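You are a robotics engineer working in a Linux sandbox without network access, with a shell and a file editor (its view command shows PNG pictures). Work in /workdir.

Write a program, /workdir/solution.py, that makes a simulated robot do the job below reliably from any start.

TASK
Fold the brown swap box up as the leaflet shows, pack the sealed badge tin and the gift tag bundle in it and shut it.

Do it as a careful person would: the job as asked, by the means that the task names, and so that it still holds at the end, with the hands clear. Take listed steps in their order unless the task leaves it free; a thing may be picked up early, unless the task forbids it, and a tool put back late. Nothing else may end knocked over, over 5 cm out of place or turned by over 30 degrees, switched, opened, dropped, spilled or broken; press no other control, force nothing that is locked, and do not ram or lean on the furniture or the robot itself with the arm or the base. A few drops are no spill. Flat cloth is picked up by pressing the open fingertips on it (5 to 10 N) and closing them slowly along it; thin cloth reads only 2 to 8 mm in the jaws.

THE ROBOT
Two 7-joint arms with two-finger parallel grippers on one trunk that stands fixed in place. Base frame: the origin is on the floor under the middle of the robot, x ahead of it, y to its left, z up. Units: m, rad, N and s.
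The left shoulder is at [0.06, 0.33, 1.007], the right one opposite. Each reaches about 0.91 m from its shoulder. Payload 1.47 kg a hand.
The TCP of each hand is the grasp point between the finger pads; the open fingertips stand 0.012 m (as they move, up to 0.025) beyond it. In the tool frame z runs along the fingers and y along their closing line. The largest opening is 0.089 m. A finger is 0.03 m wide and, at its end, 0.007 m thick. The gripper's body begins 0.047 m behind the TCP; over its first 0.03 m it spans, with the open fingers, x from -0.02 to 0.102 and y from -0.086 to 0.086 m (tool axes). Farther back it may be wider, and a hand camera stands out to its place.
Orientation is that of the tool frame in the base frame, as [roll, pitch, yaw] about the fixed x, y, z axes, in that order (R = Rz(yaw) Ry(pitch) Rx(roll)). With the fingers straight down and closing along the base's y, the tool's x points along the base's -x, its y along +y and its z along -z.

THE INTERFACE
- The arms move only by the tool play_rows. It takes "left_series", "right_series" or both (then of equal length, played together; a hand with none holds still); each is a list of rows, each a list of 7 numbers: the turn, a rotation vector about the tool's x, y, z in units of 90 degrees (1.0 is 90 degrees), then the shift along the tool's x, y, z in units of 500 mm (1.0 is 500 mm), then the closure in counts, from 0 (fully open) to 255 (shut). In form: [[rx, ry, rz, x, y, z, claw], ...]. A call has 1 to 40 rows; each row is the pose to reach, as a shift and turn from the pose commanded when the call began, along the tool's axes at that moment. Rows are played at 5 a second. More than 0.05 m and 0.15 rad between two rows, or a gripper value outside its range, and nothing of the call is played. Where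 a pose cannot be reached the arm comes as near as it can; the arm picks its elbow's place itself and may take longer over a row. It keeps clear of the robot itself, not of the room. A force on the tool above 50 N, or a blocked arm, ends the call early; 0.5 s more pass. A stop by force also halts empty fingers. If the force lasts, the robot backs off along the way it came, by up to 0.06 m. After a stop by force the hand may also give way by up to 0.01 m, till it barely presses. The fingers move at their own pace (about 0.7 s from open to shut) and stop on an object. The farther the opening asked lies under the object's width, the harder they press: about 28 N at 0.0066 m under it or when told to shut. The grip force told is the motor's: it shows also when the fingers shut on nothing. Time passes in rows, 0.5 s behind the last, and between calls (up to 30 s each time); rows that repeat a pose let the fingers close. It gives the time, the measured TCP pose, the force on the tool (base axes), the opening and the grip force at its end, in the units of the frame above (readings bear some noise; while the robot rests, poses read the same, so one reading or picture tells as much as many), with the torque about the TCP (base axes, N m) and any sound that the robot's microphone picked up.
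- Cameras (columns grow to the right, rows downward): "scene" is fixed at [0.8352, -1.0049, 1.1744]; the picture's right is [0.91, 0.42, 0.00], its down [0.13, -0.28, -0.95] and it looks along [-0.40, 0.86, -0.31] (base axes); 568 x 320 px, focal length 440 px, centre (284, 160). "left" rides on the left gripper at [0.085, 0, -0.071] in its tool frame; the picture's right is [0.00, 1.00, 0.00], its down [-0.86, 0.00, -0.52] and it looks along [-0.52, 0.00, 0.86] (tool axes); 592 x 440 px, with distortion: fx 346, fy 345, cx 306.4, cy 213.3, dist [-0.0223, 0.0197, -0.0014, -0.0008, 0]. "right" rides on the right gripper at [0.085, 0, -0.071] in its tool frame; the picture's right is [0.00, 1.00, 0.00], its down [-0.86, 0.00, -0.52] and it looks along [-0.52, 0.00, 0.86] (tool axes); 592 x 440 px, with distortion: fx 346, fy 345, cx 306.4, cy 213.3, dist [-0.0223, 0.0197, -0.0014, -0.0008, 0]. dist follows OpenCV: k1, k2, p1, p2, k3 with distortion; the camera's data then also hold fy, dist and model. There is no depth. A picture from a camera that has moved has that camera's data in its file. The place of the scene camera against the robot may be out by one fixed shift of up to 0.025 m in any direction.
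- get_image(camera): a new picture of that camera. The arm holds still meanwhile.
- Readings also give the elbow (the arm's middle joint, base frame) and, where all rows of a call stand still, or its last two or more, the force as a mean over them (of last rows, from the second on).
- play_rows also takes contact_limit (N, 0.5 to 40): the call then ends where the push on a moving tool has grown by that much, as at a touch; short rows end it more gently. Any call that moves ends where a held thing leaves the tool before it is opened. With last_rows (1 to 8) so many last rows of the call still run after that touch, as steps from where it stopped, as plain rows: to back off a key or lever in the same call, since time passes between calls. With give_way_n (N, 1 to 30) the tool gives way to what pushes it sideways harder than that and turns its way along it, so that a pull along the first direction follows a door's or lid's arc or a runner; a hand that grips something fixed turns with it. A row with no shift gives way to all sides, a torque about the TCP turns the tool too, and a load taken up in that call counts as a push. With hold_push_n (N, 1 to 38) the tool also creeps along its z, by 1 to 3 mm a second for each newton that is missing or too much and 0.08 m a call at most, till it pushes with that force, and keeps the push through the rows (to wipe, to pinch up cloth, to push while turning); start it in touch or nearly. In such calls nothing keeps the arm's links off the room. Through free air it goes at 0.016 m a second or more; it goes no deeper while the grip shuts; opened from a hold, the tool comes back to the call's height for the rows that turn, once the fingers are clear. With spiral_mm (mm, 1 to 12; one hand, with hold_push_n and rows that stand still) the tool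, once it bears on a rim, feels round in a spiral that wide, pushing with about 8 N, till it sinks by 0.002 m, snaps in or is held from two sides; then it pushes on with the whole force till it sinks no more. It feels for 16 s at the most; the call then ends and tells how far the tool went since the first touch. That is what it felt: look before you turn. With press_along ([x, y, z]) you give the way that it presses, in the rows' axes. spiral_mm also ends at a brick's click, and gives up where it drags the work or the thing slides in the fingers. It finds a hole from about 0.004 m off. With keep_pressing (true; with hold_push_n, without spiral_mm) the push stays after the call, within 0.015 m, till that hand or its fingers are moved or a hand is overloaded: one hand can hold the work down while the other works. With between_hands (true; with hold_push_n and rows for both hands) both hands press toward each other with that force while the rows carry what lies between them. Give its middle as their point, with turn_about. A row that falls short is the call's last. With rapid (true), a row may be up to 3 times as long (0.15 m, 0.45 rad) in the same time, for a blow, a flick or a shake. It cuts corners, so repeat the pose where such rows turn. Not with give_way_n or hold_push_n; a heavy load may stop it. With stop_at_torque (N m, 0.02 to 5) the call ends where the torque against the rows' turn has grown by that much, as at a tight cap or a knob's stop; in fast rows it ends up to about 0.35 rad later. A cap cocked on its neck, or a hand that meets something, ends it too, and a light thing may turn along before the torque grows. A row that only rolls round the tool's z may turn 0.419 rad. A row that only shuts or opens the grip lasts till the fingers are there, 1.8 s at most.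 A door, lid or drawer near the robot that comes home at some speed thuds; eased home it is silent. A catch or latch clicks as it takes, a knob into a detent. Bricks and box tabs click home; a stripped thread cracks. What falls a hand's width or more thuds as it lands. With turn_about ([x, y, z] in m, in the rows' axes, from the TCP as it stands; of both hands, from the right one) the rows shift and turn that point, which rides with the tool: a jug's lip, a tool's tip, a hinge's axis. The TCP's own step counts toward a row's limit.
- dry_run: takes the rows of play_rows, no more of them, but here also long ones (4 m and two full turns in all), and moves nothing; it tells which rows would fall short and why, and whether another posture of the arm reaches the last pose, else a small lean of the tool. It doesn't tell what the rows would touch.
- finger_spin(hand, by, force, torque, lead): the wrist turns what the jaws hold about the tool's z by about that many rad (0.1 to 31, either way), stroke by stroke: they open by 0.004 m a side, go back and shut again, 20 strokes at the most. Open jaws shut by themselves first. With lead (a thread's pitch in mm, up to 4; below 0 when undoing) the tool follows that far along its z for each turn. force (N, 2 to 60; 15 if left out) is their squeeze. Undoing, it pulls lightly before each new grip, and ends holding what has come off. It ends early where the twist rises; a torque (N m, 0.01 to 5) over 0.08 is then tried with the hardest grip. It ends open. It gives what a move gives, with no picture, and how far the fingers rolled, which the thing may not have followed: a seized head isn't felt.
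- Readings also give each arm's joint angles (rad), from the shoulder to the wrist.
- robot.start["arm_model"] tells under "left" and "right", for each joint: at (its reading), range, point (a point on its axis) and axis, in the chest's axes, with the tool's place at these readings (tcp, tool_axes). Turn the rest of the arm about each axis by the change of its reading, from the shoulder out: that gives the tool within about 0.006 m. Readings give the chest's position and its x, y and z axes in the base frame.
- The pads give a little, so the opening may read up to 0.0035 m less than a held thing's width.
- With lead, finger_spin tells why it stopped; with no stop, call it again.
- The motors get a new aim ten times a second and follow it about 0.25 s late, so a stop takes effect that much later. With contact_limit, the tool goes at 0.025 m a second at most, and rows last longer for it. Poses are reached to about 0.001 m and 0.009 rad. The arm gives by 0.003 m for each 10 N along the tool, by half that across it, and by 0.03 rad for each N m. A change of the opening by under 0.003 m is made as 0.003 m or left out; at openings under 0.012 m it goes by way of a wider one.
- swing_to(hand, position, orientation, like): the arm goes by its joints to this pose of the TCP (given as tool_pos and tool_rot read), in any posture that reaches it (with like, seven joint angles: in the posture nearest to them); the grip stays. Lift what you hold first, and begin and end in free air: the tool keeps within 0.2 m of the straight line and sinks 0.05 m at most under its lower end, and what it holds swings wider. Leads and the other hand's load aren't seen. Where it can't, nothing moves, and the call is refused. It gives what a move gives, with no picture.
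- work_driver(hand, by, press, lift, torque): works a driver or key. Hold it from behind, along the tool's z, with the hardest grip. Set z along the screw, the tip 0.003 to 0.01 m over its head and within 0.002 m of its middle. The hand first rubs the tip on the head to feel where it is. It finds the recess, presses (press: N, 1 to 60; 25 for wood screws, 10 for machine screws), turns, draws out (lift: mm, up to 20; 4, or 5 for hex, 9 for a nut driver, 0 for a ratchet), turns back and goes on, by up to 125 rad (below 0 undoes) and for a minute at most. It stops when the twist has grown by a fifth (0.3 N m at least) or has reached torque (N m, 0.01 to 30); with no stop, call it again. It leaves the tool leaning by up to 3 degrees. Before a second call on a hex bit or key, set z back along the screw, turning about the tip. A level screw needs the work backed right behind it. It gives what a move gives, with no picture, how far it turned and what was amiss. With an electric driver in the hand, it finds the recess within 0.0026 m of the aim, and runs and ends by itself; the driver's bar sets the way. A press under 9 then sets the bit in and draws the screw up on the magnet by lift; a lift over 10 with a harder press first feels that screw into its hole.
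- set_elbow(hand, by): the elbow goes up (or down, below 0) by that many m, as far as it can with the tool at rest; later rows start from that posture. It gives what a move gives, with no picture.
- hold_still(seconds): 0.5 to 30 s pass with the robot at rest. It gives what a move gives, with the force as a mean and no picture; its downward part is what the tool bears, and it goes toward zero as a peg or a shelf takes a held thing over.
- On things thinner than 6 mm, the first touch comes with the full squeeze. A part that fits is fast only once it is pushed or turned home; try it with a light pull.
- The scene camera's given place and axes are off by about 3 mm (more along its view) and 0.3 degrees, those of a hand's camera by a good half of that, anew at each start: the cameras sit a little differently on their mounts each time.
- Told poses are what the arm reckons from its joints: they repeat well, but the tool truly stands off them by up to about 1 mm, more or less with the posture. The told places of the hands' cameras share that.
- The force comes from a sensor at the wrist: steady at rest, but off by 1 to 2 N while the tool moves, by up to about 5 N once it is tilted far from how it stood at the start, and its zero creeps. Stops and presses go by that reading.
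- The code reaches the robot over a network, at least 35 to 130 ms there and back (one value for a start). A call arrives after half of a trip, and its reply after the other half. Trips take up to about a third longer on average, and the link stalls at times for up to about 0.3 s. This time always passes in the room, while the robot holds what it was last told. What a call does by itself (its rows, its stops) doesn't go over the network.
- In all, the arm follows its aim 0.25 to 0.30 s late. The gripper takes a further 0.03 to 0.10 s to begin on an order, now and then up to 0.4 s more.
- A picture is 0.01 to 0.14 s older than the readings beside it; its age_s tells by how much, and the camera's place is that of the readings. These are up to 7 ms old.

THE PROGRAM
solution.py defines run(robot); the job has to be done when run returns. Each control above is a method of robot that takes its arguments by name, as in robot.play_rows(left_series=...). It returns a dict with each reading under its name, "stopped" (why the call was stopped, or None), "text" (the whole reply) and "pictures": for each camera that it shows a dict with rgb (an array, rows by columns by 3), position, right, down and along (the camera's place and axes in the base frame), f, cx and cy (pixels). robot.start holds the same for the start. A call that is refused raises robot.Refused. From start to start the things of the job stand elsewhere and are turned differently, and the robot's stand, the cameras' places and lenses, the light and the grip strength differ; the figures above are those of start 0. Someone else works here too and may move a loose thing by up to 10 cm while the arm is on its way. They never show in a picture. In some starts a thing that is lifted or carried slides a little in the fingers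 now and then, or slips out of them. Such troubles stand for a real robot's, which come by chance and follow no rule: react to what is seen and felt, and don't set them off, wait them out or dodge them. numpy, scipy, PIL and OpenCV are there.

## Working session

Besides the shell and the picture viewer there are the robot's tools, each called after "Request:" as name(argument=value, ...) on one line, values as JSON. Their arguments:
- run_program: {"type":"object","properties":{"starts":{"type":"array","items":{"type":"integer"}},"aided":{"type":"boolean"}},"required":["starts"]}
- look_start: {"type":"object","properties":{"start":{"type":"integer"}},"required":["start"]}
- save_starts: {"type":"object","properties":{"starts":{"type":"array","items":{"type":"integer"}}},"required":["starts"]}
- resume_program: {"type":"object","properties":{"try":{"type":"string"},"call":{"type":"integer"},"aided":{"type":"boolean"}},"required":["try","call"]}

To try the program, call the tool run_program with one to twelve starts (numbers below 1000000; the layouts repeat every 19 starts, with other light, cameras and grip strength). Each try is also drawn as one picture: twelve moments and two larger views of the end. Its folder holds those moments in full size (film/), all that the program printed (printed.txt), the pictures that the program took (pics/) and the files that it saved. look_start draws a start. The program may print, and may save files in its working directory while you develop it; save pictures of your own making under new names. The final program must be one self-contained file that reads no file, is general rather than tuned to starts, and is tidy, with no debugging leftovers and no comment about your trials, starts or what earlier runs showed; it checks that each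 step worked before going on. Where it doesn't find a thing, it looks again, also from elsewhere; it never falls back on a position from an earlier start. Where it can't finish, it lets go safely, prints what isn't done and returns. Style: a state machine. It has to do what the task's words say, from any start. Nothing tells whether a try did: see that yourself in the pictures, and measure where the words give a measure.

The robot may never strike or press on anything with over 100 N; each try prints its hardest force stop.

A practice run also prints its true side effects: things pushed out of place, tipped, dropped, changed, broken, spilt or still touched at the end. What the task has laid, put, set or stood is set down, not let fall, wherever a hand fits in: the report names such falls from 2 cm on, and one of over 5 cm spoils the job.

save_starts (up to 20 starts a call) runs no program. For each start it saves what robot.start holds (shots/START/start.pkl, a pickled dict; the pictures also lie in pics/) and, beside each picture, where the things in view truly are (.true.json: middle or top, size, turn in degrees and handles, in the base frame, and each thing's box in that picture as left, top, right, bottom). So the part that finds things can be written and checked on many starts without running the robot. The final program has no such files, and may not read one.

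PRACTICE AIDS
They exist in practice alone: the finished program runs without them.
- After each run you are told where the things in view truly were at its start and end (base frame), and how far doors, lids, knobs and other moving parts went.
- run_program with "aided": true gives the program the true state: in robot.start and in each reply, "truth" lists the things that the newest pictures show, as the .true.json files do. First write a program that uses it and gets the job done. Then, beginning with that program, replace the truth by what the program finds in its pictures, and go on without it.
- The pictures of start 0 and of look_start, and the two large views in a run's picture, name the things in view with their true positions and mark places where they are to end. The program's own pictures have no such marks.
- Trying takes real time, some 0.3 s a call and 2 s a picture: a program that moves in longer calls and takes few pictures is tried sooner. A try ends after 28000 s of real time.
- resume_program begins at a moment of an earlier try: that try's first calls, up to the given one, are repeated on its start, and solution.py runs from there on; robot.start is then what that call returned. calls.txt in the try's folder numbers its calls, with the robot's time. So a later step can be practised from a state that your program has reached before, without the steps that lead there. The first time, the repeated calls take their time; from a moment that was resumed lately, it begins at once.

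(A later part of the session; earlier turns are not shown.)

```bash
cd /workdir/runs; for s in 0 9; do echo "--- $s"; sed -n '/== roll/,/== press/p' 069_start$s/log.txt | cut -c1-130 | sed -n '7,24p'; done
```

```text
--- 0
[241]     r leave [2, -1, 2] FW=51 WT=20 IW=35
[245]   see r36 m=0.85 err(1.6,1.3,0.1) FE- 81/90 FE+ 74/90 FW 50/51 IW 22/35
[250]     r roll [-1, -2, 4] FW=91 WT=45 IW=78
[251]     r pinch [-4, -3, 12] BE+=95 WT=41 IW=127
[253]     l over [-1, 1, 0] BE-=78 BE+=78
[254]     l down [-4, 2, 8] WT=44
[255]     press 20 dz 2.6 Fz 19 WT=49 IW=124
[256]     pinch 9.7 WT=52
[269]   see l37+r38 m=0.84 err(1.8,0.2,0.0) FE- 90/75 FE+ 90/75 FW 49/52 WT 86/27 IW 64/73
The try to roll the inner wall in did not hold.
[269] == roll the inner wall in  t=550 tags err(2,5) tilt 0
[274]     l down [-1, 1, 4] S+=88 BE-=89 BE+=91 FW=50 WT=27 IW=73
[275]     press 10 dz -2.2 Fz 9 S+=92
[277]   see r40 m=0.94 err(2.3,1.4,0.1) FW 42/50 WT 86/27 IW 64/73
[282]     r raise [2, -1, 3] FW=57 IW=78 off(2,1,0)
[283]     r bend [-4, -4, 11] WT=32 IW=92 off(2,1,0)
[284]     r leave [2, -1, 2] FW=51 WT=27 IW=74 off(2,1,0)
[288]   see r41 m=1.00 err(2.0,1.8,0.1) FW 51/51 IW 76/74
--- 9
[390]     l leave [0, 0, 0] FW=51 WT=16 IW=33 off(-1,-2,1)
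[394]   see l59 m=0.99 err(-1.5,2.5,0.1) FE- 75/90 FE+ 70/90 FW 46/51 WT 24/16 IW 30/33
[399]     l roll [1, -2, 5] FW=91 WT=38 IW=84
[400]     l pinch [0, -3, 9] WT=34 IW=130
[402]     r over [-1, 0, 0] BE-=77 BE+=77
[403]     r down [3, 1, 11] 
[404]     press 20 dz 3.6 Fz 21 WT=39
[405]     pinch 11.2 WT=44 IW=127
[418]   see l60+r61 m=0.96 err(-1.1,1.4,0.1) BE+ 89/77 FW 54/52 WT 3/23 IW 95/77
The try to roll the inner wall in did not hold.
[418] == roll the inner wall in  t=823
[422]     r down [-2, 1, 4] S+=88 FE+=85 BE-=85 BE+=88 FW=49 WT=23 IW=77 off(-2,2,0)
[423]     press 10 dz -5.3 Fz 9 S+=92 FE+=88 off(-2,2,0)
[425]   see l63 m=0.99 err(-1.7,1.2,-0.2) FE- 73/88 FE+ 71/88 WT 3/23 IW 94/77
[430]     l raise [-1, 0, 0] FW=56 IW=81 off(-2,1,-0)
[431]     l bend [2, -2, 6] WT=27 IW=97 off(-2,1,-0)
[432]     l leave [-1, 0, 0] FW=50 WT=23 IW=77 off(-2,1,-0)
[436]   see l64 m=1.00 err(-1.1,0.9,-0.1) FE- 73/89 FE+ 71/89 FW 49/50 IW 74/77
```

```bash
cd /workdir/dev; ls; wc -l src/*.py; cat build.sh b.sh ed.py
```

```text
b.sh
base.py
build.sh
debug.py
e1.py
e10.py
e11.py
e12.py
e13.py
e14.py
e15.py
e16.py
e17.py
e18.py
e19.py
e2.py
e20.py
e21.py
e22.py
e23.py
e24.py
e25.py
e26.py
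e27.py
e28.py
e29.py
e3.py
e30.py
e31.py
e32.py
e33.py
e34.py
e35.py
e36.py
e37.py
e38.py
e39.py
e4.py
e40.py
e41.py
e42.py
e43.py
e44.py
e5.py
e6.py
e7.py
e8.py
e9.py
ed.py
kin.py
lab.py
lay.py
log.txt
mk.sh
mock.py
ms.py
off.py
show.py
sk.py
src
src_068
t1.py
t10.py
t11.py
t2.py
t3.py
t4.py
t5.py
t6.py
t7.py
t8.py
t9.py
vis.py
x1.py
x2.py
x3.py
   74 src/p0_head.py
  104 src/p1_box.py
  194 src/p2_vision.py
  113 src/p3_room.py
  228 src/p4_arm.py
  137 src/p5_plan.py
  424 src/p6_moves.py
  370 src/p7_bench.py
  350 src/p8_job.py
 1994 total
#!/bin/bash
# build.sh [debug]
cd /workdir/dev
cat src/p*.py > ../solution.py
[ "$1" = debug ] && cat debug.py >> ../solution.py
python3 -m py_compile ../solution.py && wc -l ../solution.py
#!/bin/bash
# b.sh ["python config line"] [experiment file]
cd /workdir/dev
cat src/p*.py > ../solution.py
python3 - "$1" "$2" <<'P'
import sys
s=open('debug.py').read().replace('#CONFIG',sys.argv[1])
if sys.argv[2]: s=s.replace('#EXPERIMENT',open(sys.argv[2]).read())
open('../solution.py','a').write(s)
P
python3 -m py_compile ../solution.py && wc -l ../solution.py
def sub(f,a,b,n=1):
    f='/workdir/dev/'+f; s=open(f).read(); assert a in s,(f,a); open(f,'w').write(s.replace(a,b) if n==0 else s.replace(a,b,n))
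def cut(f,a,b,new):
    f='/workdir/dev/'+f; s=open(f).read(); i=s.index(a); j=s.index(b,i+1) if b else len(s); open(f,'w').write(s[:i]+new+s[j:])
P0,P1,P2,P3,P4,P5,P6,P7,P8=['src/'+n+'.py' for n in ('p0_head','p1_box','p2_vision','p3_room','p4_arm','p5_plan','p6_moves','p7_bench','p8_job')]
```

```bash
cd /workdir/dev/src; cat p0*.py p1*.py p4*.py
```

```text
"""Fold the swap box as its leaflet shows, pack the tin and the tags, and shut it.

Lengths on the box are in mm and angles in degrees; the base frame is in m. The box
frame has its origin under the middle of the box's floor, y toward the lid, z up.
"""
import contextlib
import copy
import enum
import itertools
import re
from collections import namedtuple
from functools import partial

import cv2
import numpy as np
from scipy import ndimage
from scipy.spatial.transform import Rotation

HANDS = ("left", "right")
X, Y, Z = np.eye(3)
TABLE_Z = 0.735


class Trouble(Exception):
    """A step did not go as it should."""


class OutOfReach(Trouble):
    """An arm could not get to a pose."""


# ---------------------------------------------------------------- geometry

def sind(a):
    return np.sin(np.radians(a))


def cosd(a):
    return np.cos(np.radians(a))


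def polar(a):
    return np.array([cosd(a), sind(a)])


def wrap(a):
    return (a + 180) % 360 - 180


def norm(v):
    return np.linalg.norm(v, axis=-1)


def dot(a, b):
    return (a * b).sum(-1)


def unit(v):
    v = np.asarray(v, float)
    return v / np.maximum(norm(v), 1e-9)[..., None]


def across(v, axis):
    """The part of v at right angles to a unit axis."""
    return v - axis * dot(v, axis)[..., None]


def turn(axis, angle):
    """Rotation matrices about an axis, for one angle or many."""
    return Rotation.from_rotvec(np.multiply.outer(np.radians(angle), axis)).as_matrix()


def rotvec(R):
    return Rotation.from_matrix(R).as_rotvec()


# ---------------------------------------------------------------- the blank

Panel = namedtuple("Panel", "parent hinge outward outline")
THICK = 3.0


def _panels():
    """The flat blank. A name ending in - or + lies on that side of the box's x."""
    def both(*half):
        return np.array(list(half) + [(-x, y) for x, y in reversed(half)], float)

    panels = {
        "floor": Panel(None, 0, Z, both((76.5, -76.5), (76.5, 76.5))),
        "front": Panel("floor", 76.5, -Y, both((76.5, -76.5), (76.5, -119.6))),
        "rim": Panel("front", 119.6, -Y, both((74, -119.6), (74, -126.5))),
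        "inner": Panel("rim", 126.5, -Y, both((73, -126.5), (70, -166.7), (60, -166.7),
                                              (58, -169.7), (26, -169.7), (24, -166.7))),
        "back": Panel("floor", 76.5, Y, both((76.5, 76.5), (76.5, 119.6))),
        "lid": Panel("back", 119.6, Y, both((72, 119.6), (72, 262.6))),
        "flap": Panel("lid", 262.6, Y, both((66, 262.6), (55, 296.4))),
    }
    halves = {
        "side": ("floor", 76.5, X, [(76.5, -73.2), (119.6, -73.2), (119.6, 73.2), (76.5, 73.2)]),
        "front ear": ("side", 73.2, -Y, [(78.5, -73.2), (117, -73.2), (117, -110), (107.5, -128.5),
                                         (78.5, -128.5)]),
        "back ear": ("side", 73.2, Y, [(78.5, 73.2), (117, 73.2), (117, 102), (107, 122.3), (78.5, 122.3)]),
        "wing": ("lid", 72, X, [(72, 124), (82, 129), (93, 141), (106, 164), (106, 241), (72, 255)]),
    }
    for s in (-1, 1):
        for name, (parent, hinge, outward, outline) in halves.items():
            parent = parent if parent in panels else sided(parent, s)
            panels[sided(name, s)] = Panel(parent, hinge, outward * [s, 1, 1], np.array(outline) * [s, 1])
    return panels


def sided(name, s):
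    return name + ("+" if s > 0 else "-")


def along_outline(outline, step):
    """Points spaced along a polygon, and the direction of its edge at each."""
    points, directions = [], []
    for a, b in zip(outline, np.roll(outline, -1, 0)):
        n = max(1, round(norm(b - a) / step))
        points += [a + (b - a) * (i + 0.5) / n for i in range(n)]
        directions += [unit(b - a)] * n
    return np.array(points), np.array(directions)


def both_faces(points):
    return np.vstack([np.c_[points, np.full(len(points), z)] for z in (0, THICK)])


PANELS = _panels()
HINGES = [name for name in PANELS if name != "floor"]
CORNERS = {name: both_faces(p.outline) for name, p in PANELS.items()}
EDGE_POINTS = {name: both_faces(along_outline(p.outline, 5)[0]) for name, p in PANELS.items()}
EDGE_AHEAD = {name: both_faces(sum(along_outline(p.outline, 5))) for name, p in PANELS.items()}


class Box:
    """The box's place on the table and the angles of its creases."""

    def __init__(self, x=0.0, y=0.0, yaw=0.0, z=TABLE_Z, **angles):
        self.state = {"x": x, "y": y, "yaw": yaw, "z": z, **dict.fromkeys(HINGES, 0.0), **angles}

    def __getitem__(self, name):
        return self.state[name]

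    def but(self, changes):
        return Box(**{**self.state, **changes})

    @property
    def origin(self):
        return np.array([self["x"], self["y"], self["z"]])

    @property
    def axes(self):
        return turn(Z, self["yaw"])

    def to_base(self, points):
        return self.origin + np.asarray(points) @ self.axes.T / 1000

    def to_box(self, points):
        return (points - self.origin) @ self.axes * 1000

    def folded(self, flat):
        """Where points given on the flat panels now lie, by panel, in the box frame."""
        frames = {None: (np.eye(3), np.zeros(3))}
        for name, panel in PANELS.items():
            R, t = frames[panel.parent]
            if panel.parent:
                n, a = panel.outward, self[name]
                fold = (np.eye(3) + (cosd(a) - 1) * (np.outer(n, n) + np.outer(Z, Z))
                        + sind(a) * (np.outer(Z, n) - np.outer(n, Z)))
                pivot = n * panel.hinge + Z * THICK / 2
                R, t = R @ fold, t + R @ (pivot - fold @ pivot)
            frames[name] = R, t
        return [points @ frames[name][0].T + frames[name][1] for name, points in flat.items()]

    def cloud(self, flat=EDGE_POINTS):
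        return self.to_base(np.vstack(self.folded(flat)))


# ---------------------------------------------------------------- the arms

Pose = namedtuple("Pose", "p R width")
SHOULDER = {"left": np.array([0.06, 0.33, 1.007]), "right": np.array([0.06, -0.33, 1.007])}
UPPER_ARM, FOREARM, WRIST_OFFSET, HAND_LENGTH = 0.2977, 0.3512, 0.076, 0.247
OPEN = 88.7


def other(hand):
    return HANDS[hand == "left"]


def tip_length(width):
    """How far the fingertips stand beyond the TCP, in m."""
    return np.sqrt(0.055 ** 2 - (0.035465 - (OPEN - width) / 2000) ** 2) - 0.030039


def lean(toward, angle):
    """The direction of the fingers when the wrist leans that way from upright."""
    return -Z * cosd(angle) - toward * sind(angle)


def hand_at(tip, fingers, closing, camera, width=0.0, pad=0):
    """The pose with the fingertips' middle at tip, or one pad's tip (-1 or 1 along closing)."""
    z = unit(fingers)
    y = unit(across(closing, z))
    R = np.column_stack([np.cross(y, z), y, z])
    p = (np.asarray(tip) - y * pad * width / 2) / 1000 - z * tip_length(width)
    return Pose(p, R if R[:, 0] @ camera >= 0 else R * [-1, -1, 1], width)


def camera_at(eye, target, down):
    """The pose from which the hand's camera shows target clear of the fingers."""
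    sight = unit(target - eye)
    down = unit(across(down, sight))
    R = np.column_stack([np.cross(down, sight), down, sight]) @ turn(X, -9)
    R = R @ np.array([[0, 1, 0], [-0.8552, 0, -0.5182], [-0.5182, 0, 0.8552]])
    return Pose(eye / 1000 - R @ [0.085, 0, -0.071], R, OPEN)


def shifted(pose, by):
    return pose._replace(p=pose.p + np.asarray(by) / 1000)


def backed(pose, by):
    return shifted(pose, -by * pose.R[:, 2])


def in_base(frame, pose):
    return Pose(frame.origin + frame.axes @ pose.p, frame.axes @ pose.R, pose.width)


def halfway(hand, a, b):
    """An easy pose between two others, high up on an arc about the shoulder."""
    spokes = across(np.array([a.p, b.p]) - SHOULDER[hand], Z)
    ahead = unit(unit(spokes).sum(0))
    tip = across(SHOULDER[hand], Z) + ahead * np.clip(norm(spokes).mean(), 0.35, 0.5) + Z * max(a.p[2], b.p[2], 1.02)
    return hand_at(tip * 1000, -Z, np.cross(Z, ahead), ahead, a.width)


def posture(hand, p, R):
    """Elbow-up joint angles (degrees) for many poses, with the wrist's and the elbow's places."""
    z = R[..., 2]
    root = p - HAND_LENGTH * z - SHOULDER[hand]
    forearm = unit(root - 0.25 * Z)
    for _ in range(4):
        out = unit(across(forearm, z))
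        wrist = root - WRIST_OFFSET * out
        ahead = unit(wrist * [1, 1, 0])
        span = norm(wrist)
        pitch = np.degrees(np.arctan2(norm(wrist[..., :2]), wrist[..., 2]))
        upper, lower = (np.degrees(np.arccos(np.clip((a * a + span ** 2 - b * b) / (2 * a * span), -1, 1)))
                        for a, b in ((UPPER_ARM, FOREARM), (FOREARM, UPPER_ARM)))
        slope = (pitch + lower + 12.75)[..., None]
        forearm = ahead * sind(slope) + Z * cosd(slope)

    def angle(a, b, about):
        return np.degrees(np.arctan2(dot(np.cross(a, b), about), dot(a, b)))

    bend = unit(np.cross(forearm, z))
    joints = np.stack([angle(ahead, X, Z), pitch - upper - 10.16, 0 * span, upper + lower + 22.91,
                       angle(bend, np.cross(Z, ahead), forearm), angle(forearm, z, bend),
                       angle(R[..., 0], out, z)], -1)
    joints[..., ::2] *= np.sign(SHOULDER[hand][1])
    rise = (pitch - upper)[..., None]
    elbow = UPPER_ARM * (ahead * sind(rise) + Z * cosd(rise))
    return joints, wrist + SHOULDER[hand], elbow + SHOULDER[hand]


BALL_RADII = np.array([14, 14, 16, 16, 18, 18, 28, 28, 24, 20, 40, 40, 44, 48, 60, 50, 52, 55, 65, 60, 65]) / 1000
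FINGER_BALLS = 6


def balls(hand, p, R, width):
    """Centres of the balls that stand for fingers, camera, gripper and arm, with the arm's joint angles."""
    joints, wrist, elbow = posture(hand, p, R)
    local = []
    for w in width:
        tip = tip_length(w) * 1000
        pairs = [(w / 2 + 6, tip - 10), (w / 2 + 8, tip - 35), (36 + 0.37 * w, tip - 66), (26, -70)]
        local.append([(0, s * y, z) for y, z in pairs for s in (-1, 1)]
                     + [(92, 0, -83), (55, 0, -110), (0, -18, -115), (0, 18, -115), (0, 0, -165), (0, 0, -225)])
    gripper = p[..., None, :] + np.array(local) / 1000 @ np.swapaxes(R, -1, -2)
    arm = [*np.linspace(wrist, elbow, 5), (elbow + SHOULDER[hand]) / 2, 0 * elbow + SHOULDER[hand]]
    return np.concatenate([gripper, np.stack(arm, -2)], -2), joints, wrist


def arm_balls(hand, poses):
    """The balls of one arm at each of these poses, as x, y, z and radius."""
    centres = balls(hand, *(np.array(values) for values in zip(*poses)))[0]
    return np.concatenate([centres, np.broadcast_to(BALL_RADII[:, None], (*centres.shape[:2], 1))], -1)


def arms_gap(a, b):
    """The least distance between two arms, given the centres of their balls."""
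    squares = dot(a, a)[..., None] + dot(b, b)[..., None, :] - 2 * a @ np.swapaxes(b, -1, -2)
    return (np.sqrt(np.abs(squares)) - BALL_RADII - BALL_RADII[:, None]).min((-1, -2))


class Rig:
    """Moves the hands through poses of the base frame and keeps their last readings."""

    def __init__(self, robot):
        self.robot = robot
        self.reply = robot.start
        self.clicks = 0
        self.aim = {hand: self.pose(hand) for hand in HANDS}

    def pose(self, hand):
        R = Rotation.from_euler("xyz", self.reply[hand + "_tool_rot"]).as_matrix()
        return Pose(np.array(self.reply[hand + "_tool_pos"]), R, self.reply[hand + "_width"] * 1000)

    def force(self, hand):
        return np.array(self.reply[hand + "_wrist_force"])

    def sync(self, hand):
        self.aim[hand] = self.pose(hand)._replace(width=self.aim[hand].width)

    def call(self, control, **arguments):
        try:
            reply = getattr(self.robot, control)(**arguments)
        except self.robot.Refused as refusal:
            raise OutOfReach(f"{control} was refused: {refusal}") from None
        self.clicks += sum(line.count("click") for line in reply["text"].splitlines() if "heard" in line)
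        return reply

    def view(self, hand):
        view = View(hand, self.call("get_image", camera=hand)["pictures"][hand])
        view.hide(arm_balls(other(hand), [self.pose(other(hand))])[0])
        return view

    def swing(self, hand, pose):
        self.reply = self.call("swing_to", hand=hand, position=pose.p.tolist(),
                               orientation=Rotation.from_matrix(pose.R).as_euler("xyz").tolist(),
                               like=np.radians(posture(hand, pose.p, pose.R)[0]).tolist())
        self.sync(hand)
        if self.reply["stopped"]:
            raise Trouble(self.reply["stopped"])

    def rows(self, paths, step, spin):
        """Paths of equal length cut into rows of at most step mm and spin degrees."""
        rows, last = [], {hand: self.aim[hand] for hand in paths}
        for poses in zip(*paths.values()):
            goal = dict(zip(paths, poses))
            twist = {h: rotvec(last[h].R.T @ goal[h].R) for h in paths}
            size = max(max(norm(goal[h].p - last[h].p) * 1000 / step, np.degrees(norm(twist[h])) / spin) for h in paths)
            count = max(1, int(np.ceil(size - 1e-6)))
            for t in np.arange(1, count + 1) / count:
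                rows.append({h: Pose(a.p + (goal[h].p - a.p) * t, a.R @ Rotation.from_rotvec(twist[h] * t).as_matrix(),
                                     a.width + (goal[h].width - a.width) * t) for h, a in last.items()})
            last = goal
        return rows

    def series(self, hand, rows):
        p, R, _ = self.aim[hand]
        return [[*(rotvec(R.T @ row[hand].R) / (np.pi / 2)).tolist(), *((row[hand].p - p) @ R / 0.5).tolist(),
                 float(np.clip(255 * (1 - row[hand].width / OPEN), 0, 255))] for row in rows]

    def play(self, paths, step=30, spin=7.5, carrying=False, along=None, **options):
        """Play paths, by hand. Returns True if a touch that was asked for ended them."""
        rows, slips = self.rows(paths, step, spin), 0
        while rows:
            if along is not None:
                options["press_along"] = (along @ self.aim[next(iter(paths))].R).tolist()
            self.reply = self.call("play_rows", **{h + "_series": self.series(h, rows[:40]) for h in paths}, **options)
            stopped = self.reply["stopped"] or ""
            short = [line for line in self.reply["text"].splitlines() if "out of reach" in line]
            row = re.search(r"in row (\d+)", stopped)
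            done = min(int(row[1]) if row else 40, 40, len(rows))
            self.aim.update(rows[done - 1])
            if stopped or short:
                for hand in paths:
                    self.sync(hand)
            if "as much as was asked" in stopped and not short:
                return True
            if "left the tool" in stopped and not carrying and slips < 4:
                slips += 1
                rows = self.rows({h: [r[h] for r in rows[done - 1:]] for h in paths}, step * 1.01, spin * 1.01)
            elif stopped:
                raise Trouble(stopped)
            elif short and max(map(float, re.findall(r"short by ([\d.]+) m", short[0])), default=1) > 0.003:
                raise OutOfReach(short[0])
            else:
                rows = rows[done:]
        return False

    def go(self, hand, *poses, **options):
        return self.play({hand: poses}, **options)

    def grip(self, hand, width, **options):
        self.go(hand, self.aim[hand]._replace(width=width), **options)
        return self.pose(hand).width

    def push(self, hand, force, along, poses, **options):
        """Follow poses while pushing with a steady force."""
        self.go(hand, *poses, hold_push_n=force, along=along, **options)
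        self.sync(hand)

    def press(self, hand, force, rows=8, along=-Z, **options):
        self.push(hand, force, along, [self.aim[hand]] * rows, **options)

    def unload(self, hand, by):
        """Back off from a push; only in free air does the hand stand where it was told."""
        self.sync(hand)
        self.go(hand, shifted(self.aim[hand], by))
        self.sync(hand)
```

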